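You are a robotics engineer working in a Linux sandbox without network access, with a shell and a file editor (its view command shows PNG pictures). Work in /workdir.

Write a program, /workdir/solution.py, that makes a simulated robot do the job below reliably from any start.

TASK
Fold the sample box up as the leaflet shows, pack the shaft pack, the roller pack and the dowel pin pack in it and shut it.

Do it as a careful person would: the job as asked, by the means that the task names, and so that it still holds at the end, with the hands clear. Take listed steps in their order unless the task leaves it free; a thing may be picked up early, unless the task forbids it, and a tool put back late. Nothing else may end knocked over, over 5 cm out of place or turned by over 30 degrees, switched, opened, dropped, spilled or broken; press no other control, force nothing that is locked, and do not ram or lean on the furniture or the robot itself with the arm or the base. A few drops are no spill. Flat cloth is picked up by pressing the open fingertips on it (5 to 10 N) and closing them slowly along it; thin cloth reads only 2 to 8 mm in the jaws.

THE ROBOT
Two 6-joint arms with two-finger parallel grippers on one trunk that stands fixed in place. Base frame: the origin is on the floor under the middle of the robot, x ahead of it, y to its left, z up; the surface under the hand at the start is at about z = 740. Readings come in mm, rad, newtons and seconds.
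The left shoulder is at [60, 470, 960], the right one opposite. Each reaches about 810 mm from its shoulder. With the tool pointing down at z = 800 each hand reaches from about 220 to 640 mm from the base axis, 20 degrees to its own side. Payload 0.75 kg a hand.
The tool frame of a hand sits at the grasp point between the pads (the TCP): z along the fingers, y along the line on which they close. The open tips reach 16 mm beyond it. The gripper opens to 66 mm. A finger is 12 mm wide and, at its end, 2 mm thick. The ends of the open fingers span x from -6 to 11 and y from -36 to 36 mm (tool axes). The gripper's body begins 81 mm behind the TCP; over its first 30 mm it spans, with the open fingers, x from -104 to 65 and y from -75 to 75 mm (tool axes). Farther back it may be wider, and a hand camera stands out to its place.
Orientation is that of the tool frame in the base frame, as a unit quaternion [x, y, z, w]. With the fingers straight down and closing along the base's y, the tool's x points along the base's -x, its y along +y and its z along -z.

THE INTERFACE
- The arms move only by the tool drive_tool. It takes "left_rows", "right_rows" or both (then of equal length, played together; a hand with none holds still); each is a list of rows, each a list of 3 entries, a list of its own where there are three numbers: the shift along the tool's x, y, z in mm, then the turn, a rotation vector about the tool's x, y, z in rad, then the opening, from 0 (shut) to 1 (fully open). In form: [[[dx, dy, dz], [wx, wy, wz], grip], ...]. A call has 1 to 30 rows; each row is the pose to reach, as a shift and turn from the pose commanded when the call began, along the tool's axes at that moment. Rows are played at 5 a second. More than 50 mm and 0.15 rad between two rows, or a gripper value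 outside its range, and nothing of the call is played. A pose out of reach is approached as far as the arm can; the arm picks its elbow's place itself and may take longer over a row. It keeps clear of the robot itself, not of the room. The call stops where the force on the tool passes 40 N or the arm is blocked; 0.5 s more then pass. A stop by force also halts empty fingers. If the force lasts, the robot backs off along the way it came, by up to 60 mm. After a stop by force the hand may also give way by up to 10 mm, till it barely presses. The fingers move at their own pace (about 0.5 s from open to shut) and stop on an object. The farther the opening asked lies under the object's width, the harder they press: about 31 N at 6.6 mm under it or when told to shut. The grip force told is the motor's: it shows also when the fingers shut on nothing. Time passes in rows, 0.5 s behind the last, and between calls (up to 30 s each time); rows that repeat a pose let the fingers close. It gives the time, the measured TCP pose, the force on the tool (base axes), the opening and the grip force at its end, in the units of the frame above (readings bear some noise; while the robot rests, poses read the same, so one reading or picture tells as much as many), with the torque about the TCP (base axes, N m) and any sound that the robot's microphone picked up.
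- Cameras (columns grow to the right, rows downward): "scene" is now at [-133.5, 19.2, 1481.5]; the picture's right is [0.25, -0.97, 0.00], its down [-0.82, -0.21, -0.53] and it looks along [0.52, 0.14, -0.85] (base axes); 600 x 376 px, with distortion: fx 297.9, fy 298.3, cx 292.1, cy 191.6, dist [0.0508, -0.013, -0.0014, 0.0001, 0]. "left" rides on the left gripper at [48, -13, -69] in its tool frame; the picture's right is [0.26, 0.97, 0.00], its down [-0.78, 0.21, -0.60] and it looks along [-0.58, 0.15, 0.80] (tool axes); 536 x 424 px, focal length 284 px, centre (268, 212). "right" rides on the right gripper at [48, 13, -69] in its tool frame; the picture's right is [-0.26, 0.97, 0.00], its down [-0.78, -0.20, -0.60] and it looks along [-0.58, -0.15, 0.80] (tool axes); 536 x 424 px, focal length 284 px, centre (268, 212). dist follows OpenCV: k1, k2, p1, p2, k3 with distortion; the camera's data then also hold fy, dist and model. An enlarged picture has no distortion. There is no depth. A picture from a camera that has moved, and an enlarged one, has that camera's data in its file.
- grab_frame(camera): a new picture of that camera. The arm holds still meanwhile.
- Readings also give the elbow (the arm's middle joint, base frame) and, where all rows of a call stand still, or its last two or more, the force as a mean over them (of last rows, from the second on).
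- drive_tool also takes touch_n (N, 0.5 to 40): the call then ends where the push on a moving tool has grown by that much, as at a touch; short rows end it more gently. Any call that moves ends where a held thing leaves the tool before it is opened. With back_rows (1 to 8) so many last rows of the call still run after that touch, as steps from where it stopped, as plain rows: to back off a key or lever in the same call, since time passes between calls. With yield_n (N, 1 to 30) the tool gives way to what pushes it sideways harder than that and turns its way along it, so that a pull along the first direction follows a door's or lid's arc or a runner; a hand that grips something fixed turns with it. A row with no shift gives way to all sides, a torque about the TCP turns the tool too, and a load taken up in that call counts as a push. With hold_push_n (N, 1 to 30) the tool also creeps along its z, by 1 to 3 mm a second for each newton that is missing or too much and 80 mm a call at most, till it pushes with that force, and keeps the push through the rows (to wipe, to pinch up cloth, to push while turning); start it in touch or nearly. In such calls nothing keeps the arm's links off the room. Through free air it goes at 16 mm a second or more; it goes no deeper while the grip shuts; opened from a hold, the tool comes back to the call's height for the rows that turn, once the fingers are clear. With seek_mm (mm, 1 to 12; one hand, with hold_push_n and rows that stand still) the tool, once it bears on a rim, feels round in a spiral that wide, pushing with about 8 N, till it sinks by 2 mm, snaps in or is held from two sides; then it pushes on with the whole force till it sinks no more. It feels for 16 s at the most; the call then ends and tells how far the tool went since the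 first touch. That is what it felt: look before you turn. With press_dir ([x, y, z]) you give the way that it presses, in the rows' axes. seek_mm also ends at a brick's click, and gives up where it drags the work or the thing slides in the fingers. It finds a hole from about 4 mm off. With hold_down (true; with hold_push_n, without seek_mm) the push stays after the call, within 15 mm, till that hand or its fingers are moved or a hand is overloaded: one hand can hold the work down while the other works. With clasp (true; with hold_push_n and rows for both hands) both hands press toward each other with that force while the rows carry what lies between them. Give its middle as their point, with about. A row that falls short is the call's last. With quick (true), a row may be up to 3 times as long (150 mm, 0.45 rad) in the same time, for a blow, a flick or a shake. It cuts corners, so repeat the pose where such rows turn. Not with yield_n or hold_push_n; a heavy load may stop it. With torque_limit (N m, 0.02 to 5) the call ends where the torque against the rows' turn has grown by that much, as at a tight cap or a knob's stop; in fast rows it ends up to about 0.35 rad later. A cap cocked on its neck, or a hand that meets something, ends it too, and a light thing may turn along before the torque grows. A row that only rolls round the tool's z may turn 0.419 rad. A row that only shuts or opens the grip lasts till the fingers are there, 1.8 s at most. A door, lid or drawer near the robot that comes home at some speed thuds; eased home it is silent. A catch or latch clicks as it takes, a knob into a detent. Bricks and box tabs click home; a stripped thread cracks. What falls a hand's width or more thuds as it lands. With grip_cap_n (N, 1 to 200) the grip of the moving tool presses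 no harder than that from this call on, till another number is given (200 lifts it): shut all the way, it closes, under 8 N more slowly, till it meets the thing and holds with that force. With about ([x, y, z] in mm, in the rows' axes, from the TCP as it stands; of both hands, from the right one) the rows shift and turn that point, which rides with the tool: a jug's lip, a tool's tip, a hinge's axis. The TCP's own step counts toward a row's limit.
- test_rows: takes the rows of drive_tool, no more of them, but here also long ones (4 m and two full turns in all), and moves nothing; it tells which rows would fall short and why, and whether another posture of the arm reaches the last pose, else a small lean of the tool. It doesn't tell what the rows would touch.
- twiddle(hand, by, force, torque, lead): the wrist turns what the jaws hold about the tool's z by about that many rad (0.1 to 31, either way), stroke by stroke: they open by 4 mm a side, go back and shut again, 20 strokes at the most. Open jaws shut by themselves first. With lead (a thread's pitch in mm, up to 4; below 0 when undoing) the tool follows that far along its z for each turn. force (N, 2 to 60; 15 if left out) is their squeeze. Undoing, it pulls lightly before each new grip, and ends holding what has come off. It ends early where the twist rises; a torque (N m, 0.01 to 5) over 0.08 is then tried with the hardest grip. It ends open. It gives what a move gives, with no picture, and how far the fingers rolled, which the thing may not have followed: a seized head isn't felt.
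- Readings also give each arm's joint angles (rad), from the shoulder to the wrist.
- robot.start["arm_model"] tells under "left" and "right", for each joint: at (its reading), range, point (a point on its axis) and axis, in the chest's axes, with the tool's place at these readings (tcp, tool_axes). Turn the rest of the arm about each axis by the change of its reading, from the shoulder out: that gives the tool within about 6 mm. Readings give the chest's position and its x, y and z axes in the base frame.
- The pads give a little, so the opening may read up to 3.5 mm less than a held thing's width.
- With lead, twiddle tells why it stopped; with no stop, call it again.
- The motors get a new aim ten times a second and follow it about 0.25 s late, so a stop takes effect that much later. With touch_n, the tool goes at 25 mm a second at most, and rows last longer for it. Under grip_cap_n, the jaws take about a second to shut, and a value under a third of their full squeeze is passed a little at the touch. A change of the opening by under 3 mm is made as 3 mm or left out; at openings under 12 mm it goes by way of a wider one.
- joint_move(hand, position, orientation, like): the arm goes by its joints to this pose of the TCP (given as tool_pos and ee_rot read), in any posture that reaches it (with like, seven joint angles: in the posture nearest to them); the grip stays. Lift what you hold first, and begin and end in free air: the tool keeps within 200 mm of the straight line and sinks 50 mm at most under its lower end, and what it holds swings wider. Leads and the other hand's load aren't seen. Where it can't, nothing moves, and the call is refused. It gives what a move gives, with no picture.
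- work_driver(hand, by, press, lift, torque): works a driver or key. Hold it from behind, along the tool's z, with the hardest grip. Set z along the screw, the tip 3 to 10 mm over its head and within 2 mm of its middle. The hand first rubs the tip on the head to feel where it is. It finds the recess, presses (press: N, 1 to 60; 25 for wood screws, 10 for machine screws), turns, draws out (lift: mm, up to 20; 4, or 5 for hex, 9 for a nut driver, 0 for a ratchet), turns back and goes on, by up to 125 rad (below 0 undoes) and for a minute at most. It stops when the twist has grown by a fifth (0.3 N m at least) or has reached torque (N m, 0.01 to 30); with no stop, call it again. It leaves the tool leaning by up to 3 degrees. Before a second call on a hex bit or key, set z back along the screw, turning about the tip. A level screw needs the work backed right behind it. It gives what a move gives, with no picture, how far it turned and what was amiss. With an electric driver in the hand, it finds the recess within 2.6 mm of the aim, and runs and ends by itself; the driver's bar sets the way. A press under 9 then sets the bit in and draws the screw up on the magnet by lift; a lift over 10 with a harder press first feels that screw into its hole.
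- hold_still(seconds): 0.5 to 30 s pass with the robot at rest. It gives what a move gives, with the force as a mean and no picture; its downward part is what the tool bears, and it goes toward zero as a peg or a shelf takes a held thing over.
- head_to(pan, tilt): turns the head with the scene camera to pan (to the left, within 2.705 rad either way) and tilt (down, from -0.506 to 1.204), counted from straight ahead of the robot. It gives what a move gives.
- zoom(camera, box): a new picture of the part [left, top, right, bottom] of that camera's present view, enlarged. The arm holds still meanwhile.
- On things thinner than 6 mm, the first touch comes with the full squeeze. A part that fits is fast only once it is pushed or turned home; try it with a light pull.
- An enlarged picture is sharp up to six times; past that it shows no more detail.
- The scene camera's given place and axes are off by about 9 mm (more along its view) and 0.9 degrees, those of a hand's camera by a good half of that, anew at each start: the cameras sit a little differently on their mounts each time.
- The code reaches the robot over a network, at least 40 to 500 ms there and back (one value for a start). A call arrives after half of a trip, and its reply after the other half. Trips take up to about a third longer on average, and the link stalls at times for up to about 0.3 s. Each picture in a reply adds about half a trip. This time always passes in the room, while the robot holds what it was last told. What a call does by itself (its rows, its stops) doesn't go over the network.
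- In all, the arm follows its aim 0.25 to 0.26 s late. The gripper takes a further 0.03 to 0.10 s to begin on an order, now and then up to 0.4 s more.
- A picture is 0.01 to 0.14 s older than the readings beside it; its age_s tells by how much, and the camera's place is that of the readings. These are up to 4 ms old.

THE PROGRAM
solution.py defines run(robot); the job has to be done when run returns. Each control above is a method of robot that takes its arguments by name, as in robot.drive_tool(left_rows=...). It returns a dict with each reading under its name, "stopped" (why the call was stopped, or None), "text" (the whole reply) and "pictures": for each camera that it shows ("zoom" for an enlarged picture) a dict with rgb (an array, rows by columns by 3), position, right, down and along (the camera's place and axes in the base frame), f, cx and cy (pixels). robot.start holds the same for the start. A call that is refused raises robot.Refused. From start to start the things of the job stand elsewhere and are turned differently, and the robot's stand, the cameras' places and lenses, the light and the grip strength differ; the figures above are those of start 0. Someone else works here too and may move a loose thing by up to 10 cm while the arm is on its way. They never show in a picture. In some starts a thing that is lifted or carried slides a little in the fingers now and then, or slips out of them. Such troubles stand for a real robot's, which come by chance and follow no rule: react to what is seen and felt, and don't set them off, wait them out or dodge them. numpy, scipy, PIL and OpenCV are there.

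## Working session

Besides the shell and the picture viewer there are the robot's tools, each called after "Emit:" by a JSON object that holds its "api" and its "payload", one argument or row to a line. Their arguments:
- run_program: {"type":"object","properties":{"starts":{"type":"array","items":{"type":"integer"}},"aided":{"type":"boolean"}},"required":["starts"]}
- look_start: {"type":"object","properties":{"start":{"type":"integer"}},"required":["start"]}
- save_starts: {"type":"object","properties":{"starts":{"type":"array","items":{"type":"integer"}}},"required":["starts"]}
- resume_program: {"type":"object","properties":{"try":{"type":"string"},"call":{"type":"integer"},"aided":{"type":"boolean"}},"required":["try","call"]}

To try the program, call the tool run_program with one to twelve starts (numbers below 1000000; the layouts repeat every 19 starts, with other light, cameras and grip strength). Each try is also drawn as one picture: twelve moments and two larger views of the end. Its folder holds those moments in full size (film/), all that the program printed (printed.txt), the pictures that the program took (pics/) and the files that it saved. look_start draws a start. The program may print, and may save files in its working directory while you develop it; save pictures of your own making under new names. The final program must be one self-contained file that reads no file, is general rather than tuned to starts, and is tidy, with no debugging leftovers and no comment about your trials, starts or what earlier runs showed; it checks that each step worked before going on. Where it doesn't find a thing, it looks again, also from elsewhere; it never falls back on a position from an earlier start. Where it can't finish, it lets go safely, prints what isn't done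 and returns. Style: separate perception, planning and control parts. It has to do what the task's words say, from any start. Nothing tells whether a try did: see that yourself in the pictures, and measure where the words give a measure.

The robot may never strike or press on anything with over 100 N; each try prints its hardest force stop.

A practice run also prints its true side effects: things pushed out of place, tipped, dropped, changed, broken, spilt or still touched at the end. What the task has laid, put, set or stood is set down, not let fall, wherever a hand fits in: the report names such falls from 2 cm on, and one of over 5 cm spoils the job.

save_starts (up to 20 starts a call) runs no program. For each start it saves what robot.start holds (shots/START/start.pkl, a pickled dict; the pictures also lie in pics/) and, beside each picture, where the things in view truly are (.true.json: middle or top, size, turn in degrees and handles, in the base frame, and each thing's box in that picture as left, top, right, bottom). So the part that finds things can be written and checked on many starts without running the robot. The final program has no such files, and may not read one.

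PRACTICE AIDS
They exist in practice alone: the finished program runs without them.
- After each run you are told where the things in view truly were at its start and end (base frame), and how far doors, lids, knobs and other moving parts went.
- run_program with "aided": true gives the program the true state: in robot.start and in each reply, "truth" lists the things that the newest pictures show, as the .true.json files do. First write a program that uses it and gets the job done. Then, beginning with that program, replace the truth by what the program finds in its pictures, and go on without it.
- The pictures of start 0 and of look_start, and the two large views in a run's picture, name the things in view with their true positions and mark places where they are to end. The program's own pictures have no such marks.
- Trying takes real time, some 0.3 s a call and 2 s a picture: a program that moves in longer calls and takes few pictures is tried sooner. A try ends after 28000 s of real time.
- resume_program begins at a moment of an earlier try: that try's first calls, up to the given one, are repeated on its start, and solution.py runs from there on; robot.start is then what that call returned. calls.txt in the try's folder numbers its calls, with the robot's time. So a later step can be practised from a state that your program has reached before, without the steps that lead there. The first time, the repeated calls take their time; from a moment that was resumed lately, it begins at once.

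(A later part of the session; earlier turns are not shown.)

```bash
cd /workdir && ls runs/060_start35/ && ls runs/060_start35/pics | tail -100 | head -30; ls runs/060_start35/d | sed -n 1,200p | tr '\n' ' ' | tail -c 1200; cat src/survey.py | sed -n 62,152p; cat src/hands.py
```

```text
calls.txt
ck_fold_ears.pkl
ck_fold_front.pkl
ck_fold_lid.pkl
ck_look_round.pkl
ck_park_packs.pkl
ck_raise_back.pkl
ck_raise_sides.pkl
d
film
film.png
log.txt
pics
printed.txt
solution.py
538_right.json
538_right.png
541_right.json
541_right.png
543_right.json
543_right.png
549_right.json
549_right.png
555_zoom.json
555_zoom.png
564_right.json
564_right.png
574_right.json
574_right.png
576_zoom.json
576_zoom.png
578_right.json
578_right.png
580_zoom.json
580_zoom.png
582_right.json
582_right.png
584_zoom.json
584_zoom.png
586_right.json
586_right.png
588_zoom.json
588_zoom.png
590_right.json
590_right.png
0492.pkl 0498.pkl 0504.pkl 0513.pkl 0522.pkl 0524.pkl 0526.pkl 0528.pkl 0530.pkl 0532.pkl 0534.pkl 0536.pkl 0538.pkl 0540.pkl 0546.pkl 0547.pkl 0548.pkl 0550.pkl 0552.pkl 0557.pkl 0567.pkl 0575.pkl 0577.pkl 0579.pkl 0581.pkl 0583.pkl 0585.pkl 0587.pkl 0589.pkl 0591.pkl 0593.pkl 0599.pkl 0600.pkl 0601.pkl 0603.pkl 0605.pkl 0610.pkl 0623.pkl 0632.pkl 0634.pkl 0636.pkl 0638.pkl 0640.pkl 0642.pkl 0644.pkl 0646.pkl 0648.pkl 0650.pkl fit0005.jpg fit0008.jpg fit0010.jpg fit0012.jpg fit0014.jpg fit0016.jpg fit0018.jpg fit0020.jpg fit0023.jpg fit0025.jpg fit0027.jpg fit0029.jpg fit0031.jpg fit0107.jpg fit0108.jpg fit0111.jpg fit0124.jpg fit0129.jpg fit0138.jpg fit0153.jpg fit0154.jpg fit0166.jpg fit0171.jpg fit0180.jpg fit0191.jpg fit0202.jpg fit0215.jpg fit0216.jpg fit0226.jpg fit0227.jpg fit0232.jpg fit0243.jpg fit0254.jpg fit0265.jpg fit0279.jpg fit0280.jpg fit0289.jpg fit0290.jpg fit0321.jpg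 fit0322.jpg fit0327.jpg fit0337.jpg fit0349.jpg fit0350.jpg fit0361.jpg fit0362.jpg fit0367.jpg fit0380.jpg fit0393.jpg fit0403.jpg fit0413.jpg fit0422.jpg fit0429.jpg fit0439.jpg fit0440.jpg fit0454.jpg fit0466.jpg fit0479.jpg fit0490.jpg fit0504.jpg fit0547.jpg fit0550.jpg fit0600.jpg fit0603.jpg 
PACKS = {"shaft pack": (164.0, 24.0, 24.0), "roller pack": (86.0, 30.0, 28.0), "dowel pin pack": (70.0, 44.0, 20.0)}


def pack_colour(name, rgb):
    """Which pixels have this pack's colour: the shaft's is blue, the rollers' yellow and the dowel pins' green."""
    r, g, b = np.moveaxis(rgb, -1, 0)
    if name == "shaft pack":
        return b - np.maximum(r, g) > 0.18 * b + 3
    if name == "roller pack":
        return (g - b > 0.3 * r + 3) & (g - b > 0.63 * (r - b)) & (r > g)
    return g - np.maximum(r, b) > 0.08 * g + 2


class Pack:
    """A pack as it lies: the pose of the middle of its underside (x along its length), and its length, width and height."""

    def __init__(self, pose, size, match=1.0, seen=1.0):
        self.pose, self.size, self.match, self.seen = pose, np.array(size), match, seen

    def corners(self):
        length, width, height = self.size
        return apply(self.pose, cuboid(-length / 2, length / 2, -width / 2, width / 2, 0, height))

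    def distance(self, points):
        q = np.abs(apply(inv(self.pose), points) - UP * self.size[2] / 2) - self.size / 2
        return np.linalg.norm(np.maximum(q, 0), axis=-1) + np.minimum(q.max(-1), 0)


def pack_patches(cam, name):
    """Outlines of the biggest patches of a pack's colour, each with the white label that it frames."""
    def hull_of(mask):
        return cv2.convexHull(np.argwhere(mask)[:, ::-1].astype(np.int32))

    rgb, free = cam.smooth, cam.blocked == 0
    value = rgb.max(-1)
    grey = free & (rgb.min(-1) > 0.75 * value)
    white = grey & (value > 1.5 * np.median(value[grey]))
    _, whites = cv2.connectedComponents(white.astype(np.uint8))
    areas = np.bincount(whites.ravel())
    colour = pack_colour(name, rgb) & free
    solid = cv2.morphologyEx(colour.astype(np.uint8), cv2.MORPH_OPEN, np.ones((2, 2)))
    count, groups = cv2.connectedComponents(cv2.dilate(solid, np.ones((9, 9))))
    for k in 1 + np.argsort(-np.bincount((groups * solid).ravel(), minlength=count)[1:])[:4]:
        own = (groups == k) & (solid > 0)
        inside = cv2.fillConvexPoly(np.zeros_like(solid), hull_of(own), 1) > 0
        label = white & (np.bincount(whites[inside], minlength=len(areas)) > 0.15 * areas)[whites]
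        yield hull_of(own | label | colour & (cv2.dilate(label.astype(np.uint8), np.ones((9, 9))) > 0))


def find_pack(cam, T, name, floor):
    """Fits the pack's outline to the patches of its colour. floor(x, y) gives the height of what it would lie on."""
    length, width, height = PACKS[name]
    found = []
    for hull in pack_patches(cam, name):
        spots = cam.on_level(hull[:, 0], T, TABLE + height / 2)
        centre, sides, angle = cv2.minAreaRect(spots[:, :2].astype(np.float32))
        if not (150 < centre[0] < 800 and abs(centre[1]) < 700 and 0.4 * length < max(sides) < length + 70):
            continue
        patch = cv2.fillConvexPoly(np.zeros_like(cam.blocked), hull, 1)
        start = (*centre, angle + 90 * (sides[1] > sides[0]))
        for size, favour in (((length, width, height), 0.06), ((length, height, width), 0.0))[:1 + (width != height)]:
            pack = fit_pack(cam, T, patch, size, start, floor(*centre))
            found.append((pack.match * min(pack.seen + 0.3, 1) + favour, pack))
    best = max(found, key=lambda f: f[0], default=(0, None))[1]
    return best if best and best.match > 0.75 else None


def fit_pack(cam, T, patch, size, start, level):
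    x, y, w, h = cv2.boundingRect(patch)
    rim = max(w, h) // 2 + 10
    window = np.s_[y:y + h + 2 * rim, x:x + w + 2 * rim]
    weight = np.pad((2.0 * patch - 1) * (cam.blocked == 0), rim)[window].astype(np.float32)

    def lying(p):
        return Pack(pose(rot(UP * math.radians(p[2])), (p[0], p[1], level)), size)

    def outline(p):
        px = np.clip(cam.project(lying(p).corners(), T) - (x - rim, y - rim), -3000, 3000)
        return cv2.fillConvexPoly(np.zeros(weight.shape, np.uint8), cv2.convexHull((px * 16).astype(np.int32)), 255, cv2.LINE_AA, 4)

    def cost(p):
        return -float(outline(p).ravel() @ weight.ravel())

    tries = [minimize(cost, p, method="Nelder-Mead", options=dict(initial_simplex=np.vstack([p, p + np.diag([6.0, 6.0, 10.0])]), xatol=0.2, fatol=1e9))
             for p in (np.add(start, (0, 0, a)) for a in (0, -25, 25))]
    best = min(tries, key=lambda t: t.fun).x
    pack, inside = lying(best), outline(best) > 127
    pack.match = (inside & (weight > 0)).sum() / ((inside & (weight < 0)) | (weight > 0)).sum()
    pack.seen = (inside & (weight != 0)).sum() / max(inside.sum(), 1)
    return pack


FREE = np.zeros(3)


def slack(path):
    """The same poses with no push."""
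    return [Step(step.pose, force=FREE) for step in path]


class Hands:
    """What the hands can do. Each skill also tells the world what it expects to have changed."""

    def __init__(self, world, control, room):
        self.world, self.control, self.room, self.held = world, control, room, None

    def rise(self, hand, height=105):
        """Lifts the fingertips straight up to this height over the table, if they are lower."""
        C = self.control
        low = TABLE + height - apply(C.goal(hand), (0, 0, TIP))[2]
        if low > 5:
            C.go(hand, Step(force=FREE), raised(C.goal(hand), min(10, low)), raised(C.goal(hand), low), step=45)

    def travel(self, hand, T):
        self.rise(hand)
        self.control.jump(hand, T)

    def rest(self, hand):
        self.travel(hand, pose(aim(0, 0), (260, -560 * SIDE[hand], 1000)))

    def stand_back(self, hand, u, v, tilt=10, height=180):
        """Stands back toward the hand's own end of the box, with the camera on a place of it."""
        box = self.world.box()
        self.travel(hand, self.room.view(hand, apply(box, (u, v, 0)), box[:3, :3] @ aim(90 * SIDE[hand], tilt), height))
        if self.control.arms[hand].step.width < OPEN:
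            self.control.go(hand, Step(width=OPEN))

    def withdraw(self):
        """Gets both hands clear from wherever they are. A pack in the hand is set down first."""
        C = self.control
        if C.carrying and C.arms["right"].width > 12:
            for _ in range(14):
                if C.miss("right")[2] < 9:
                    C.go("right", Step(raised(C.goal("right"), -8), force=FREE), step=8, hold=1)
            self.release_pack(C.arms["right"].width + 12)
        C.carrying = False
        for hand in HANDS + HANDS:
            T, shut = C.tool(hand), C.arms[hand].width < 5
            if apply(T, (0, 0, TIP))[2] < TABLE + 140:
                with contextlib.suppress(Stopped):
                    C.go(hand, Step(T, force=FREE), Step(width=None if shut else OPEN), Step(), Step(), raised(backed(T, 30), 10), step=15, grip_cap_n=200)
                    self.rise(hand, 160)
        self.let_go()
        for hand in HANDS:
            self.rest(hand)
            C.go(hand, Step(width=OPEN), grip_cap_n=200)

    def approach(self, hand, T, width, within, hover=12):
        """Comes down to just over a pose and lines up there."""
        self.travel(hand, raised(T, 85))
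        self.control.go(hand, Step(raised(T, 60), width), raised(T, hover), step=25)
        self.control.settle(hand, within, level=True)

    def press(self, force, width, **places):
        """Sets the fingertips of each hand on the card and presses."""
        C = self.control
        for hand, T in places.items():
            self.travel(hand, raised(T, 95))
        C.play({h: [Step(raised(T, 70), width), raised(T, 15)] for h, T in places.items()})
        C.play({h: [T, Step(force=-force * UP, at=(0, 0, TIP))] for h, T in places.items()}, step=6, hold=1)

    def hold(self, name):
        """Holds the blank down at one of the HOLDS, till let_go."""
        hand, T = HOLDS[name]
        self.press(16, 2, **{hand: self.world.box() @ T})
        self.control.touch(hand)
        self.held = name
        self.world.nudge(2, 0.5)
        if name == "back wall":
            self.world.expect(back=(0, 0.05), lid=(0, 0.05), base=(self.world.angle("base") + self.world.angle("back"), 4))

    def let_go(self):
        if self.held == "back wall":
            self.rise("left", 180)
            self.world.expect(base=(0, 0.05), back=(self.world.angle("base"), 6), lid=(0, 2))
        if self.held:
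            hand, self.held = HOLDS[self.held][0], None
            self.stand_back(hand, 0, -120 if hand == "right" else 40)

    def drag(self, goal):
        """Slides the blank toward a new pose under lightly pressing fingers, as far as they follow it in one go."""
        C, start, force = self.control, self.world.box(), 5.0
        mm, angle = gap(start, goal)
        share = min(1.0, 140 / (mm + 1), 0.45 / (angle + 0.01))
        end = blend(start, goal, share * 1.12)
        grips = self.room.drag_grips(start, end)
        if len(grips) == 1:
            end = pose(start[:3, :3], end[:3, 3])
        self.press(force, OPEN, **{h: start @ G for h, G in grips.items()})
        paths = {}
        for hand, G in grips.items():
            poses = [blend(start, end, t) @ G for t in np.linspace(0, 1, 5)]
            paths[hand] = [Step(b, force=force * (0.25 * unit(b[:3, 3] - a[:3, 3] + 1e-6) - UP)) for a, b in zip(poses, poses[1:])]
        self.world.place(blend(start, end, 0.88), 5 + 0.1 * mm * share, 3 * (3 - len(grips)))
        C.play(paths, step=10, spin=0.04, hold=1)
        for hand in grips:
            C.settle(hand, within=3, tries=2, level=True)
        eased = {h: pose(C.goal(h)[:3, :3], np.append(C.tool(h)[:2, 3], C.goal(h)[2, 3])) for h in grips}
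        C.play({h: [Step(T, force=-force * UP), Step(force=FREE), raised(T, 10), raised(T, 102)] for h, T in eased.items()})

    def carry(self, goal):
        """The right hand takes the tray lightly by its front wall and slides it to a new pose."""
        C, start = self.control, self.world.box()
        self.approach("right", start @ FRONT_GRIP, 40, 2.0, hover=40)
        C.go("right", start @ FRONT_GRIP, Step(width=6), hold=2, step=20)
        grip = inv(start) @ C.tool("right")
        C.go("right", *[blend(start, goal, t) @ FRONT_GRIP for t in np.linspace(0, 1, 5)[1:]], step=15, spin=0.06, hold=1)
        C.settle("right", 3.0, tries=2, level=True)
        self.world.place(C.tool("right") @ inv(grip), 4, 2)
        C.go("right", Step(width=40), Step(), raised(C.goal("right"), 90))

    def lift_edge(self, panel, squeeze):
        """Prises a flat panel's edge off the table: one fingertip stands by the crease, the other squeezes the edge and rises."""
        C, hand, fork = self.control, worker(panel), Fork(self.world.box(), panel, *LIFTS[panel])

        def anchored():
            return np.append(apply(inv(fork.frame) @ C.tool(hand), fork.finger(-1, C.arms[hand].width))[:2], CARD / 2)

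        T = fork.pose(-1, lift_anchor(fork), -1)
        self.approach(hand, T, OPEN, 1.0)
        C.go(hand, T, Step(force=-15 * UP, at=fork.finger(-1)), step=5, hold=1)
        C.touch(hand, fork.finger(-1)[1])
        fork = Fork(self.world.box(), panel, *LIFTS[panel])
        C.go(hand, Step(fork.pose(-1, anchored(), -1), force=-LIFT_PRESS * UP),
             lift_step(fork, anchored(), -1, min(fork.length - anchored()[0], OPEN)), hold=3, grip_cap_n=squeeze)
        fork.frame = fork.frame @ shift(np.clip(anchored()[0] + C.arms[hand].width - fork.length, -6, 6), 0, 0)
        C.go(hand, *lift_path(fork, anchored()), spin=0.09)
        T = C.goal(hand)
        C.go(hand, Step(width=min(C.arms[hand].width + 4, OPEN), force=FREE), raised(T, 3))
        C.go(hand, Step(width=OPEN), backed(T, 25), raised(backed(T, 25), 80), grip_cap_n=200)
        self.world.nudge(3, 2)
        self.world.expect(**{panel: (10, 9)})

    def push_over(self, panel, peak):
        """Bends a lifted panel far past upright, since the card springs about half the way back."""
        C, W, fork = self.control, self.world, Fork(self.world.box(), panel, *PUSHES[panel])
        path = push_over_path(fork, W.angle(panel), peak)
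        self.approach("left", path[0].pose, OPEN, 1.5, hover=25)
        C.go("left", path[0], step=20)
        C.go("left", *path[1:], step=8, hold=1)
        C.settle("left", 2.0, tries=2)
        if peak > 165 and C.miss("left")[2] < 4:
            C.go("left", Step(force=-6 * UP), hold=1)
        back = slack(push_over_path(fork, 85, peak)[-2:0:-1])
        C.go("left", *back, raised(back[-1].pose, 70), step=15)
        W.nudge()
        W.expect(**{panel: (rest_after(peak), 5)}, **{ear: (-25, 10) for ear in EARS if PANELS[ear].parent == panel})

    def fold_ear(self, ear):
        C, W, hand, side = self.control, self.world, worker(ear), PANELS[ear].parent
        turn_in, sweep, pinch = ear_paths(W.box(), ear, W.angle(side))
        if W.angle(ear) < 30:
            self.travel(hand, raised(turn_in[0].pose, 95))
            C.go(hand, Step(raised(turn_in[0].pose, 60), OPEN), turn_in[0], step=25)
            C.go(hand, *turn_in[1:], step=8)
            C.go(hand, *slack(turn_in[-2:2:-1]), raised(turn_in[3].pose, 70), step=25)
        else:
            self.travel(hand, raised(sweep[0].pose, 75))
        C.go(hand, Step(raised(sweep[0].pose, 45), sweep[0].width), sweep[0], step=25)
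        C.go(hand, *sweep[1:], step=8)
        C.settle(hand, 2.0, tries=2)
        C.go(hand, *pinch[3:], hold=1)
        C.go(hand, *pinch[::-1], raised(pinch[0].pose, 75), step=15)
        W.nudge()
        W.expect(**{ear: (86, 8), side: (W.angle(side), 3)})

    def wedge(self, hand, path, step):
        """Slides the lower finger in under a lifted edge and along the path."""
        self.approach(hand, path[0].pose, OPEN, 2.0, hover=15)
        self.control.go(hand, path[0], step=20)
        self.control.settle(hand, 1.0)
        self.control.go(hand, *path[1:], step=step)

    def curl_front(self):
        fork = Fork(self.world.box(), "front", 0, 0)
        path = curl_path(fork)
        self.wedge("right", path, 8)
        self.control.go("right", *slack(path[-2:-4:-1]), shift(fork.direction(65 * X_AXIS)) @ path[-3].pose, step=15)
        self.world.nudge()
        self.world.expect(front=(22, 9), top=(2, 4), inner=(self.world.angle("inner"), 5))

    def fold_knee(self):
        C, fork = self.control, Fork(self.world.box(), "front", 0, 0)
        path = knee_path(fork, self.world.angle("front") + 3)
        self.approach("right", shift(fork.direction(15 * X_AXIS)) @ path[0].pose, path[0].width, 3.0, hover=0)
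        C.go("right", *path, step=8)
        C.go("right", Step(force=-7 * UP), hold=1)
        C.go("right", *slack(path[-2:-5:-1]), shift(fork.direction(50 * X_AXIS)) @ path[-4].pose, step=15)
        self.world.nudge()
        self.world.expect(front=(10, 6), top=(6, 8), inner=(80, 12))

    def roll_front(self):
        """Stands the front wall up, rolls the inner wall down behind it and has the left hand seat it."""
        C, W, fork = self.control, self.world, Fork(self.world.box(), "front", ROLL_AT, 0)
        path, heard = roll_path(fork, W.angle("front")), C.clicks
        self.approach("right", shift(fork.direction((50, 0, 25))) @ path[0].pose, OPEN, 3.0, hover=0)
        C.go("right", path[0])
        C.settle("right", 1.0)
        C.go("right", *path[1:], step=8, spin=0.06)
        C.go("right", *[Step(fork.pose(1, (0.5, 0, z), 0, w), w, FREE) for w, z in ((14, 20), (10, 17), (6, 14), (4, 12))], hold=2)
        W.expect(front=(52, 8), top=(30, 12), inner=(82, 12))
        if C.arms["right"].width < 14 and self.seat_front(heard + 2):
            C.go("right", Step(width=24), hold=2, grip_cap_n=200)
            self.rise("right")
            W.expect(**{crease: (angle, 1) for crease, angle in LOCKED.items()})
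        else:
            C.go("right", *[Step(step.pose, step.width, FREE) for step in path[-1:-7:-1]], raised(path[-6].pose, 50), step=15, grip_cap_n=200)
        W.nudge(3, 1.5)

    def seat_front(self, clicks):
        """While the right hand pinches the front wall lightly, the left one presses its top down and inward, harder and harder.

        Tells whether the count of clicks was reached."""
        C, box = self.control, self.world.box()
        self.let_go()
        wall, push = apply(inv(box) @ C.tool("right"), (0, 0, TIP))[1], 0.18 * box[:3, 1] - UP
        away = shift(box[:3, :3] @ (0, 88, 14)) @ seat_pose(box, wall)
        self.travel("left", raised(away, 50))
        C.go("left", Step(raised(away, 30), 0), away)
        for offset in (-2.2, -4.8, 0.5):
            T = seat_pose(box, wall + offset)
            C.go("right", Step(width=0), hold=3, grip_cap_n=12)
            C.go("left", raised(T, 13))
            C.settle("left", 1.0, level=True)
            C.go("left", T, Step(force=-6 * UP), step=4, hold=1)
            for force, pinch in ((16, 5), (22, 4), (26, 4), (29, 3), (29, 2), (33, 2), (42, 2)):
                if C.clicks < clicks and gap(C.tool("left"), T)[0] < 12:
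                    with contextlib.suppress(Stopped):
                        C.go("left", Step(C.tool("left"), force=force * push), hold=1, wary=True)
                    C.go("right", Step(), hold=2, grip_cap_n=pinch)
            C.go("left", Step(force=FREE), raised(C.goal("left"), 25 + T[2, 3] - C.goal("left")[2, 3]))
            if C.clicks >= clicks:
                break
        C.go("left", raised(away, 10))
        self.stand_back("left", 0, 40)
        return C.clicks >= clicks

    def press_down(self, place, hover, force):
        """Presses straight down with the shut right hand, at a pose in the box frame."""
        T = self.world.box() @ place
        self.approach("right", T, 0, 1.0, hover)
        self.control.go("right", T, Step(force=-force * UP, at=(0, 0, TIP)), step=4, hold=1)
        self.rise("right")
        self.world.nudge()

    def raise_back(self):
        fork = Fork(self.world.box(), "back", 0, 0)
        path = back_path(fork)
        self.wedge("left", path, 12)
        out = shift(fork.direction(75 * X_AXIS)) @ path[3].pose
        self.control.go("left", *slack(path[-2:2:-1]), out, raised(out, 130), step=20)
        self.world.nudge(4, 2)
        self.world.expect(back=(20, 10), lid=(0, 3), flap=(self.world.angle("flap"), 8))

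    def take_pack(self, T, drawn_in, width, height):
        """From just over a pack: grips it, slides it to where the arm can lift it and lifts it. Tells whether it is in the hand."""
        C, opening = self.control, self.control.arms["right"].step.width
        C.go("right", T, step=12, hold=1)
        if C.miss("right")[2] < 9:
            C.go("right", Step(width=0), hold=5, grip_cap_n=20)
            C.carrying = -6 < C.arms["right"].width - width < 12
        if C.carrying:
            C.go("right", raised(drawn_in, 2), raised(drawn_in, min(height, 15)), raised(drawn_in, height), step=10, hold=1)
        else:
            self.release_pack(opening)
        return C.carrying

    def carry_pack(self, T, height):
        """Carries the pack at this height to over its place."""
        C = self.control
        C.go("right", *self.room.way_round("right", C.goal("right"), raised(T, height)), step=22, spin=0.09)
        C.settle("right", 1.0, level=True)

    def lower_pack(self, T, height):
        """Lowers the pack from this height till it lies. Where it meets something on the way, lifts it again and tells so."""
        C = self.control
        for level in (42, 10):
            if height > level + 10:
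                C.go("right", raised(T, level), step=15, trimmed=level > 10)
                if C.miss("right")[2] > 10:
                    C.go("right", raised(T, height), step=10)
                    return False
        C.settle("right", 1.0, level=True)
        C.go("right", raised(T, -1), step=6, hold=1)
        return True

    def release_pack(self, opening):
        C = self.control
        C.carrying = False
        C.go("right", Step(width=opening), Step(), Step(), raised(C.goal("right"), 100), grip_cap_n=200)

    def shove(self, hand, start, end):
        if hand == "left":
            self.rest("right")
        self.approach(hand, start, 0, 3.0, hover=30)
        self.control.go(hand, start, end, blend(end, start, 0.2), step=12)
        self.rest(hand)
        self.control.go(hand, Step(width=OPEN))

    def swing_lid(self):
        """The left hand stands the back wall up, leans the lid over the box and stays there."""
        C, section = self.control, Section(self.world.box(), BEHIND)
        path = swing_path(section)
        start = shift(section.box[:3, 1] * 15) @ path[0].pose
        self.travel("left", raised(start, 130))
        C.go("left", Step(raised(start, 40), 0), path[0], step=25)
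        C.go("left", *path[1:], step=14)
        C.go("left", *lean_path(section, 2), spin=0.06, hold=1)
        self.world.nudge(3, 1)
        self.world.expect(back=(89, 3), lid=(55, 6))

    def tuck_flap(self):
        """The right hand brings the lid down with its flap inside the front wall, as far as it goes easily."""
        C, section = self.control, Section(self.world.box(), BEFORE)
        path = tuck_path(section)
        self.travel("right", raised(path[0].pose, 55))
        C.go("right", Step(raised(path[0].pose, 20), OPEN), path[0])
        C.settle("right", 1.0)
        C.go("right", *path[1:], step=6, spin=0.06)
        C.go("right", section.step(1, lid_touch(9), 12, 52), section.step(1, lid_touch(9), 10, OPEN), hold=1)
        C.go("right", section.step(1, lid_touch(5), 12, OPEN), step=4, hold=1)
        self.world.expect(back=(89, 3), lid=(75, 12), flap=(88, 8))
        if C.miss("right")[2] < 11:
            C.go("right", section.step(1, lid_touch(0), 14, OPEN, (0, -2)), step=4, hold=1)
            C.go("right", Step(force=-8 * UP), hold=1)
            self.world.expect(lid=(91, 3), flap=(88, 3))

    def leave_lid(self):
        C = self.control
        T = backed(C.goal("left"), 60)
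        C.go("left", Step(force=FREE), T, raised(T, 80))
        self.rise("right", 150)
```

```bash
cd /workdir && cat t14.py t15.py t16.py; cat src/dev.py
```

```text
from geo import *
import pickle,sys
ims=[]
for f in sys.argv[1:]:
    d=pickle.load(open(f,'rb')); c=d['cam']; im=c['rgb'].copy()
    cs,_=cv2.findContours(c['blocked'],cv2.RETR_LIST,cv2.CHAIN_APPROX_SIMPLE); cv2.drawContours(im,cs,-1,(255,0,0),1)
    ims.append(cv2.resize(im,(536,424)))
while len(ims)%2: ims.append(ims[0]*0)
cv2.imwrite('m.png',np.vstack([np.hstack(ims[i:i+2]) for i in range(0,len(ims),2)])[:,:,::-1])
from geo import *
import pickle,sys,glob
exec(open('src/dev.py').read().split('def world_state')[1].split('def wrap')[0].join(['def world_state','']))
def load(f):
    d=pickle.load(open(f,'rb')); W=World(); set_world(W,d['world']); return cam_from(d['cam']),W,d['truth']
if __name__=='__main__':
  ims=[]
  for f,name in (('runs/045_start3/d/0071.pkl','roller pack'),('runs/045_start4/d/0056.pkl','dowel pin pack'),('runs/045_start4/d/0084.pkl','roller pack')):
    cam,W,t=load(f); T=W.camera(cam); p=find_pack(cam,T,name,W.floor)
    im=cam.rgb.copy(); im[pack_colour(name,cam.balanced())&(cam.blocked==0)]=(255,0,255)
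    if p:
        cv2.polylines(im,[cv2.convexHull(np.round(cam.project(p.corners(),T)).astype(np.int32))],True,(0,255,0)); print(p.pose[:2,3]-t[name]['centre'][:2],p.match,p.seen)
    ims.append(cv2.resize(im[150:310,220:400],None,fx=2,fy=2,interpolation=cv2.INTER_NEAREST))
  cv2.imwrite('m.png',np.hstack(ims)[:,:,::-1])
from t15 import *
import re
for run in sys.argv[1:]:
  for d in sorted(glob.glob(f'runs/{run}*')):
    for m in re.finditer(r'#(\d+) (\w[\w ]* pack) (right|scene) (.*)',open(d+'/log.txt').read()):
        cam,W,t=load(f'{d}/d/{int(m[1]):04d}.pkl'); p=find_pack(cam,W.camera(cam),m[2],W.floor); old=re.search(r'm=[\d.]+',m[4]); olde=re.search(r'err=.*?\]',m[4])
        tt=t.get(m[2])
        print(d[-7:],m[1],m[2][:5],m[3][0],old and old[0],olde and olde[0],'->',p and (round(float(p.match),2),round(float(p.seen),2),tt and np.r_[p.pose[:2,3]-tt['centre'][:2],(yaw_of(p.pose)-tt['yaw']+90)%180-90]))

import pickle, time, builtins, base64, zlib, traceback, sys, os
_f=open('log.txt','w')
def log(*a,**k): builtins.print(*a,**k,file=_f,flush=True)
np.set_printoptions(suppress=True,linewidth=200,precision=1)
TN={'left side':'sideL','right side':'sideR','left front ear':'earFL','right front ear':'earFR','left back ear':'earBL','right back ear':'earBR','front wall':'front','wall top':'top','inner wall':'inner','back wall':'back','lid':'lid','lid flap':'flap','left lid wing':'wingL','right lid wing':'wingR'}
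class Spy:
    def __init__(s,robot): s.r=robot; s.n=0; s.start=robot.start; s.Refused=robot.Refused; s.truth={}; s.fresh={}; s.t=0; s.note(robot.start)
    def note(s,r):
        s.t=r.get('clock',s.t)
        if r.get('pictures'):
            s.pic=r['pictures']
            if r.get('truth'): s.fresh={t['name'].replace('sample box ',''):t for t in r['truth']}; s.truth.update(s.fresh)
    def __getattr__(s,name):
        def f(**kw):
            try: r=getattr(s.r,name)(**kw)
            except Exception as e: log('   REFUSED',s.n,name,e); raise
            finally: s.n+=1
            s.note(r)
            ex=[(k,v) for k,v in r.items() if not k.startswith(('left_','right_','text','truth','chest','head','pictures','stopped','clock','left joints','right joints','stops so far','taken'))]
            if r.get('stopped'): ex.append(r['stopped'])
            if ex and name not in('zoom','test_rows'): log('   EXTRA',s.n,ex)
            return r
        return f
    def angles(s): return {TN[k]:v['now'] for k,v in s.fresh.items() if k in TN and 'now' in v}
    def tell(s):
        b=s.fresh.get('sample box',{})
        return f"{b.get('centre')} {b.get('yaw')} {b.get('tilt')} "+' '.join(f"{k}={v:.0f}" for k,v in s.angles().items() if abs(v)>0.5)
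def felt(C,h):
    a=C.arms[h]; qc=joints_near(h,a.command,a.q)
    if qc is None: return np.zeros(3)
    tau=(qc+lag(a.q,a.way)-a.q)*STIFFNESS; w=1/np.array([0.12,1.5,1.0,0.4,0.4,0.1])
    return np.linalg.lstsq(levers(h,a.q,a.step.at)*w[:,None],tau*w,rcond=None)[0]
def caller():
    f=sys._getframe(2)
    while f.f_code.co_name in('go','settle','g','play','travel','approach','wedge','press','rise','look','see_box','inspect'): f=f.f_back
    return f'{f.f_code.co_name}:{f.f_lineno}'
def show(C,tag,*hands):
    for h in hands or HANDS:
        a=C.arms[h];T=C.tool(h);Bi=inv(C.world.box());R=Bi[:3,:3]
        log(f"   .{C.robot.n} {tag} {h[0]} tip={apply(Bi@T,[0,0,TIP])} d={R@C.miss(h)} f={R@felt(C,h)} w={a.width} F={np.linalg.norm(a.force):.0f} g={C.reply.get(h+'_grasp_force')}")
def draw_fit(cam,T,angles,name=None,up=1):
    im=cv2.resize(cam.rgb,None,fx=up,fy=up,interpolation=cv2.INTER_CUBIC).copy()
    fr=fold(angles); idx,flat,px,*_=visible_rim(cam,T,fr)
    if len(idx):
        for p in px: cv2.circle(im,tuple(np.round((p+0.5)*up-0.5).astype(int).tolist()),1,(0,255,0),-1)
    cs,_=cv2.findContours(cv2.resize(cam.blocked,None,fx=up,fy=up),cv2.RETR_LIST,cv2.CHAIN_APPROX_SIMPLE); cv2.drawContours(im,cs,-1,(255,0,0),1)
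    if name: cv2.imwrite(name,im[:,:,::-1])
    return im
def world_state(W): return dict(vars(W),x=W.x.copy(),P=W.P.copy(),packs={n:dict(vars(p)) for n,p in W.packs.items()})
def set_world(W,st): vars(W).update(st); W.x=W.x.copy(); W.P=W.P.copy(); W.packs={n:Pack(**p) for n,p in st['packs'].items()}
def cam_state(cam): return {k:v for k,v in vars(cam).items() if k not in('smooth','brown')}
def cam_from(st):
    cam=Camera.__new__(Camera); vars(cam).update(st); cam.smooth=without_cast(cv2.GaussianBlur(cam.rgb.astype(np.float32),(0,0),0.7)); cam.brown=cam.smooth[...,0]-cam.smooth[...,2]; return cam
def wrap(cls,name):
    def deco(new):
        old=getattr(cls,name)
        def g(self,*a,**k): return new(old,self,*a,**k)
        setattr(cls,name,g)
    return deco
def instrument(spy):
    os.makedirs('d',exist_ok=True)
    @wrap(Control,'play')
    def g(old,C,paths,*a,**k):
        tag=caller()
        try: return old(C,paths,*a,**k)
        finally: show(C,tag,*paths)
    @wrap(Eyes,'picture')
    def g(old,E,*a,**k):
        cam=old(E,*a,**k); E.last=cam
        pickle.dump(dict(cam=cam_state(cam),world=world_state(E.world),truth=spy.fresh),open(f'd/{spy.n:04d}.pkl','wb'))
        return cam
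    @wrap(World,'see_box')
    def g(old,W,cam):
        fit=old(W,cam); t=spy.angles(); b=spy.fresh.get('sample box')
        draw_fit(cam,inv(W.box())@W.camera(cam),W.angles(),f'd/fit{spy.n:04d}.jpg')
        err=f"err={np.r_[W.x[:2]-b['centre'][:2],yaw_of(W.box())-b['yaw']]}" if b else ''
        log(f"  #{spy.n} t={spy.t:.0f} {caller()} {cam.hand or 'scene'}",'NOFIT' if fit is None else f"s={fit['score']:.2f} n={fit['count']:.0f} z={fit['surprise']:.0f}",np.r_[W.x[:2],yaw_of(W.box())],err,
            ' '.join(f"{k}={v:.0f}"+(f"~{W.sigma(k):.0f}" if W.sigma(k)>1.5 else '')+(f"/{t[k]:.0f}" if k in t and abs(t[k]-v)>2 else '') for k,v in W.angles().items() if abs(v)>1 or abs(t.get(k,0))>1))
        return fit
    @wrap(Eyes,'see_box')
    def g(old,E,*a,**k):
        r=old(E,*a,**k); W=E.world
        if MEND:
            bad={k:(v,2) for k,v in spy.angles().items() if abs(v-W.angle(k)-(W.angle('base') if k=='back' else 0))>12 and not(k=='back' and W.angle('base')>1)}
            if bad: log('  MENDED',bad); W.expect(**bad)
        return r
    @wrap(World,'guess_ear')
    def g(old,W,cam,ear):
        old(W,cam,ear); log(f'  guess {ear} {W.angle(ear)} /',spy.angles().get(ear))
    @wrap(World,'guess_shape')
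    def g(old,W,cam,shapes):
        a=W.angles(); old(W,cam,shapes)
        if a!=W.angles(): log('  RESHAPED',{k:(round(a[k]),round(v)) for k,v in W.angles().items() if v!=a[k]})
    @wrap(Eyes,'still_there')
    def g(old,E,name):
        r=old(E,name)
        if not r: log('  NOT THERE',name)
        return r
    @wrap(Eyes,'note_pack')
    def g(old,E,cam,name):
        p=old(E,cam,name); t=spy.fresh.get(name)
        log(f"  #{spy.n} {name} {cam.hand or 'scene'}",p and f"{np.r_[p.pose[:3,3],yaw_of(p.pose)]} m={p.match:.2f} seen={p.seen:.2f} h={p.size[2]}",
            (f"err={np.r_[p.pose[:2,3]-t['centre'][:2],(yaw_of(p.pose)-t['yaw']+90)%180-90]} z={t['centre'][2]}" if p else f"TRUE {t['centre']}") if t else '')
        return p
    @wrap(Eyes,'see_room')
    def g(old,E):
        old(E); log('  room',E.world.leaflet if E.world.leaflet is None else E.world.leaflet.ravel(),E.world.table_end)
    @wrap(Room,'stand')
    def g(old,R,stages):
        T,st=old(R,stages); log('  stand',np.r_[T[:2,3],yaw_of(T)],st,round(R.ease(T,st))); return T,st
    for name in ('drag','carry','lift_edge','push_over','fold_ear','curl_front','fold_knee','roll_front','seat_front','press_down','raise_back','take_pack','lower_pack','withdraw','swing_lid','tuck_flap','leave_lid','hold','shove'):
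        def make(name):
            @wrap(Hands,name)
            def g(old,H,*a,**k):
                log(f'> {name}',*[np.r_[x[:3,3],bearing(-x[:,0]),np.degrees(np.arccos(np.clip(-x[2,2] if x[2,2]<0.9 else 1,-1,1)))] if isinstance(x,np.ndarray) else x for x in a],f'#{spy.n} t={spy.t:.0f}')
                r=old(H,*a,**k)
                if name in PEEK: spy.grab_frame(camera='scene'); log('  peek',spy.tell())
                if r is not None: log('  ->',r)
                return r
        make(name)
PEEK=()
MEND=False
print=log
def checkpoint(J,name):
    C=J.control
    st=dict(n=C.robot.n,name=name,world=world_state(J.world),arms={h:dict(vars(a),step=vars(a.step)) for h,a in C.arms.items()},clicks=C.clicks,held=J.hands.held,
            job={k:v for k,v in vars(J).items() if k not in('robot','world','control','room','eyes','hands')},scene=J.eyes.scene and dict(cam_state(J.eyes.scene),rgb=np.zeros((1,1,3),np.uint8),blocked=None))
    pickle.dump(st,open(f'ck_{name}.pkl','wb')); log(f'== checkpoint {name} call {C.robot.n} t={C.robot.t}')
def restore(J,blob):
    st=pickle.loads(zlib.decompress(base64.b64decode(blob))); C=J.control
    set_world(J.world,st['world']); C.robot.n=st['n']; vars(J).update(st['job']); C.clicks=st['clicks']; J.hands.held=st['held']; J.eyes.scene=cam_from(st['scene'])
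    for h,d in st['arms'].items(): vars(C.arms[h]).update(dict(d,step=Step(**d['step'])))
    return st['name']
def run_stages(robot,last=None):
    spy=Spy(robot); instrument(spy); J=Job(spy); J.TRIES=3; done=restore(J,RESUME) if RESUME else None
    try:
        for f in J.steps().values():
            if done:
                if f.__name__==done: done=None
                continue
            J.attempt(f) if hasattr(J,'attempt') else f()
            checkpoint(J,f.__name__)
            if f.__name__==last: break
    except Exception:
        log(traceback.format_exc()); show(J.control,'fail')
    log('END',spy.t,spy.tell())
```

```bash
cd /workdir && python3 t14.py runs/060_start35/d/0463.pkl runs/060_start35/d/0522.pkl runs/060_start35/d/0552.pkl runs/060_start35/d/0524.pkl
```

```text
(no output)
```

View /workdir/m.png

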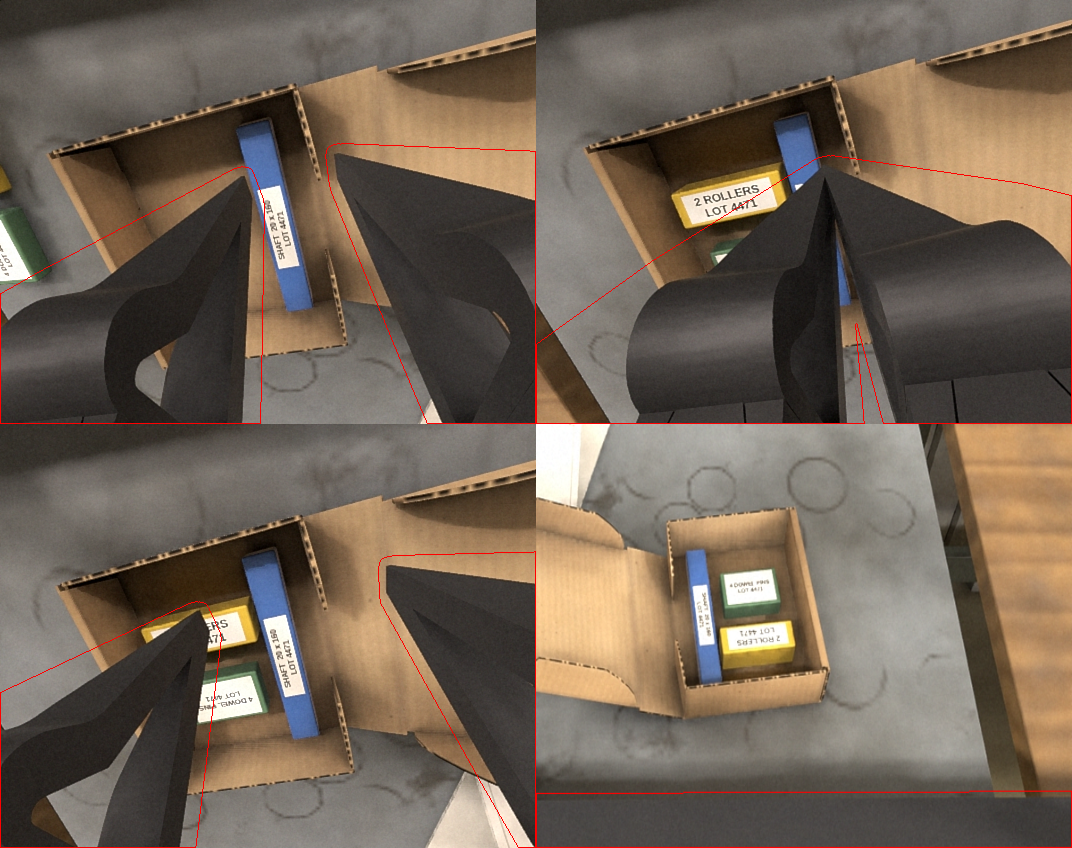

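```bash
cd /workdir && ./lg 60 36 'checkpoint fold_lid' 70 | cut -c1-170
```

```text
== checkpoint fold_lid call 415 t=634.9
 #417 t=636 pack right s=0.89 n=116 z=12 [390.6 -75.4 -2.7] err=[-2.4 -5.4 -0.7] F/76 back=27 lid=-1~2 flap=65~5 wingR=95 wingL=90/92
 #419 shaft pack right [ 357.3 -275.6 740. 179.9] m=0.97 seen=1.00 h=24.0 err=[-1.7 -6.6 -0.1] z=752.0
 #425 shaft pack right [ 354.2 -274.9 740. -0.1] m=0.99 seen=0.56 h=24.0 err=[-4.8 -5.9 -0.1] z=752.0
> take_pack [ 357.3 -275.6 765.1 -0.1 0. ] [ 357.3 -275.6 765.1 -0.1 0. ] 24.0 76 #425 t=643
 -> True
 #433 t=657 move_pack scene s=0.85 n=172 z=10 [391. -75.9 -2.7] err=[-2. -5.9 -0.7] F/76 back=26 flap=56 wingR=95 wingL=89/92
> lower_pack [392.8 -29.5 768.2 -2.7 0. ] 76 #433 t=657
 -> True
 #442 shaft pack right [396.4 -32. 743. 177.6] m=0.89 seen=1.00 h=24.0 err=[ 2.4 -7. -0.4] z=755.0
 #445 t=671 pack right s=0.91 n=108 z=4 [390.9 -76.1 -2.7] err=[-2.1 -6.1 -0.7] F/76 back=26 flap=56 wingR=95 wingL=90/92
 #447 roller pack right [ 497.5 -278.2 740. 179.5] m=0.97 seen=1.00 h=28.0 err=[-1.5 -7.2 -0.5] z=754.0
 #450 roller pack right [ 497.5 -277.9 740. 179.8] m=0.97 seen=1.00 h=28.0 err=[-1.5 -6.9 -0.2] z=754.0
> take_pack [ 497.5 -278.2 766.6 -0.5 0. ] [ 497.5 -278.2 766.6 -0.5 0. ] 30.0 76 #450 t=675
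 -> True
 #458 t=690 move_pack scene s=0.87 n=171 z=3 [391. -76.2 -2.7] err=[-2. -6.2 -0.7] F/76 back=26 flap=56 wingR=95 wingL=90/92
> lower_pack [355.2 -88.4 769.7 87.3 0. ] 76 #458 t=690
 -> True
 #467 roller pack right [356.3 -87.4 743. 87.1] m=0.93 seen=1.00 h=28.0 err=[-0.7 -5.4 -0.9] z=757.0
 #470 t=702 pack right s=0.89 n=108 z=3 [390.9 -76.3 -2.7] err=[-2.1 -6.3 -0.7] F/76 back=26 flap=56 wingR=95 wingL=90/92
 #472 dowel pin pack right [ 414.4 -363.4 740. 66.1] m=0.97 seen=1.00 h=20.0 err=[-2.6 -7.4 0.1] z=750.0
 #478 dowel pin pack right [ 415.1 -360.7 740. 66.2] m=0.96 seen=1.00 h=20.0 err=[-1.9 -4.7 0.2] z=750.0
> take_pack [ 414.4 -363.4 763.6 66.1 0. ] [ 414.4 -363.4 763.6 66.1 0. ] 44.0 76 #478 t=709
 -> True
 #485 t=722 move_pack scene s=0.85 n=206 z=3 [391. -76.2 -2.7] err=[-2. -6.2 -0.7] F/76 back=26 flap=56 wingR=95 wingL=90
> lower_pack [420.2 -91.7 766.6 87.3 0. ] 76 #485 t=722
 -> True
 #494 dowel pin pack right [422.1 -86.8 743. 87.3] m=0.92 seen=1.00 h=20.0 err=[ 0.1 -3.8 -0.7] z=753.0
> press_down [ 0. -77.5 73. 90. 0. ] #494 t=732
 #502 shaft pack right None TRUE [394.0, -25.0, 755.0]
 #504 shaft pack scene [387.6 -31.6 743. 178.1] m=0.98 seen=0.83 h=24.0 err=[-6.4 -6.6 0.1] z=755.0
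 #506 shaft pack right None TRUE [394.0, -25.0, 755.0]
 #508 shaft pack scene [387.6 -31.6 743. 178.1] m=0.98 seen=0.84 h=24.0 err=[-6.4 -6.6 0.1] z=755.0
 #510 shaft pack right None TRUE [394.0, -25.0, 755.0]
 #512 shaft pack scene [387.6 -31.6 743. 178.1] m=0.98 seen=0.83 h=24.0 err=[-6.4 -6.6 0.1] z=755.0
 #514 shaft pack right None TRUE [394.0, -25.0, 755.0]
 #516 shaft pack scene [387.6 -31.5 743. 178.1] m=0.98 seen=0.84 h=24.0 err=[-6.4 -6.5 0.1] z=755.0
 #518 shaft pack right None TRUE [394.0, -25.0, 755.0]
 #520 shaft pack scene [387.6 -31.6 743. 178.1] m=0.98 seen=0.83 h=24.0 err=[-6.4 -6.6 0.1] z=755.0
Trying again, since the shaft pack isn't in sight.
> withdraw #520 t=766
 #527 t=771 find_box scene s=0.86 n=217 z=2 [391.4 -76.2 -2.7] err=[-1.6 -6.2 -0.7] F back=25 lid=1 flap=56/59 wingR=95 wingL=90
 #528 shaft pack scene [388.2 -31. 743. 178. ] m=0.98 seen=0.83 h=24.0 err=[-5.8 -6. -0. ] z=755.0
 #528 roller pack scene [354.4 -88.5 743. 86.5] m=0.97 seen=1.00 h=28.0 err=[-2.6 -6.5 -1.5] z=757.0
 #528 dowel pin pack scene [419.2 -89.7 743. 84.6] m=0.90 seen=1.00 h=20.0 err=[-2.8 -6.7 -3.4] z=753.0
 #530 t=776 pack right s=0.89 n=109 z=2 [391.3 -76.4 -2.7] err=[-1.7 -6.4 -0.7] F back=25 lid=1 flap=56 wingR=95 wingL=90
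 #532 shaft pack right [397.8 -32.5 743. 177.6] m=0.92 seen=1.00 h=24.0 err=[ 3.8 -7.5 -0.4] z=755.0
 #537 shaft pack right [392.7 -32. 743. 176.2] m=0.86 seen=0.56 h=24.0 err=[-1.3 -7. -1.8] z=755.0
> take_pack [398. -29.7 770.4 -14.2 10. ] [398. -29.7 770.4 -14.2 10. ] 24.0 5 #537 t=785
 -> True
> lower_pack [393.4 -33.2 770.4 165.5 10. ] 5 #545 t=803
 -> True
 #552 shaft pack right [389.8 -31.1 743. 153.7] m=0.91 seen=0.90 h=24.0 err=[ 0.8 -8.1 0.7] z=762.0
 #555 t=816 pack right NOFIT [391.3 -76.4 -2.7] err=[-67.7 -35.4 -58.7] F/76 back=25/10 lid=1/6 flap=56/62 wingR=95 wingL=90
 RESHAPED {'back': (25, 88), 'lid': (1, 50)}
 #557 t=816 find_box scene NOFIT [320. 60. -42.7] err=[-139. 101. -98.7] F/76 back=88~7/10 lid=50~7/6 flap=56 wingR=95 wingL=90
 RESHAPED {'back': (25, 50), 'lid': (1, 44)}
 #558 t=816 find_box scene NOFIT [391.3 -76.4 -2.7] err=[-67.7 -35.4 -58.7] F/76 back=50~7/10 lid=44~7/6 flap=56 wingR=95 wingL=90
Trying again, since the box isn't in sight.
> withdraw #558 t=816
 RESHAPED {'back': (25, 88), 'lid': (1, 50)}
 #567 t=828 find_box scene NOFIT [320. 60. -42.7] err=[-139. 101. -98.7] F back=88~7 lid=50~7 flap=56 wingR=95 wingL=90
 RESHAPED {'back': (25, 50), 'lid': (1, 44)}
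 #568 t=828 find_box scene NOFIT [391.3 -76.4 -2.7] err=[-67.7 -35.4 -58.7] F back=50~7 lid=44~7 flap=56 wingR=95 wingL=90
 RESHAPED {'back': (25, 23), 'lid': (1, 0)}
 #571 t=833 find_box scene s=0.85 n=186 z=4 [456.1 -45.4 55.8] err=[-2.9 -4.4 -0.2] F back=11 lid=5~2 flap=56 wingR=95 wingL=90
 #572 shaft pack scene None TRUE [389.0, -23.0, 762.0]
 #572 roller pack scene [486.3 -45. 743. 137.5] m=0.93 seen=1.00 h=28.0 err=[-2.7 -7. 0.5] z=757.0
 #572 dowel pin pack scene None TRUE [503.0, 0.0, 753.0]
 #573 shaft pack scene None TRUE [389.0, -23.0, 762.0]
```

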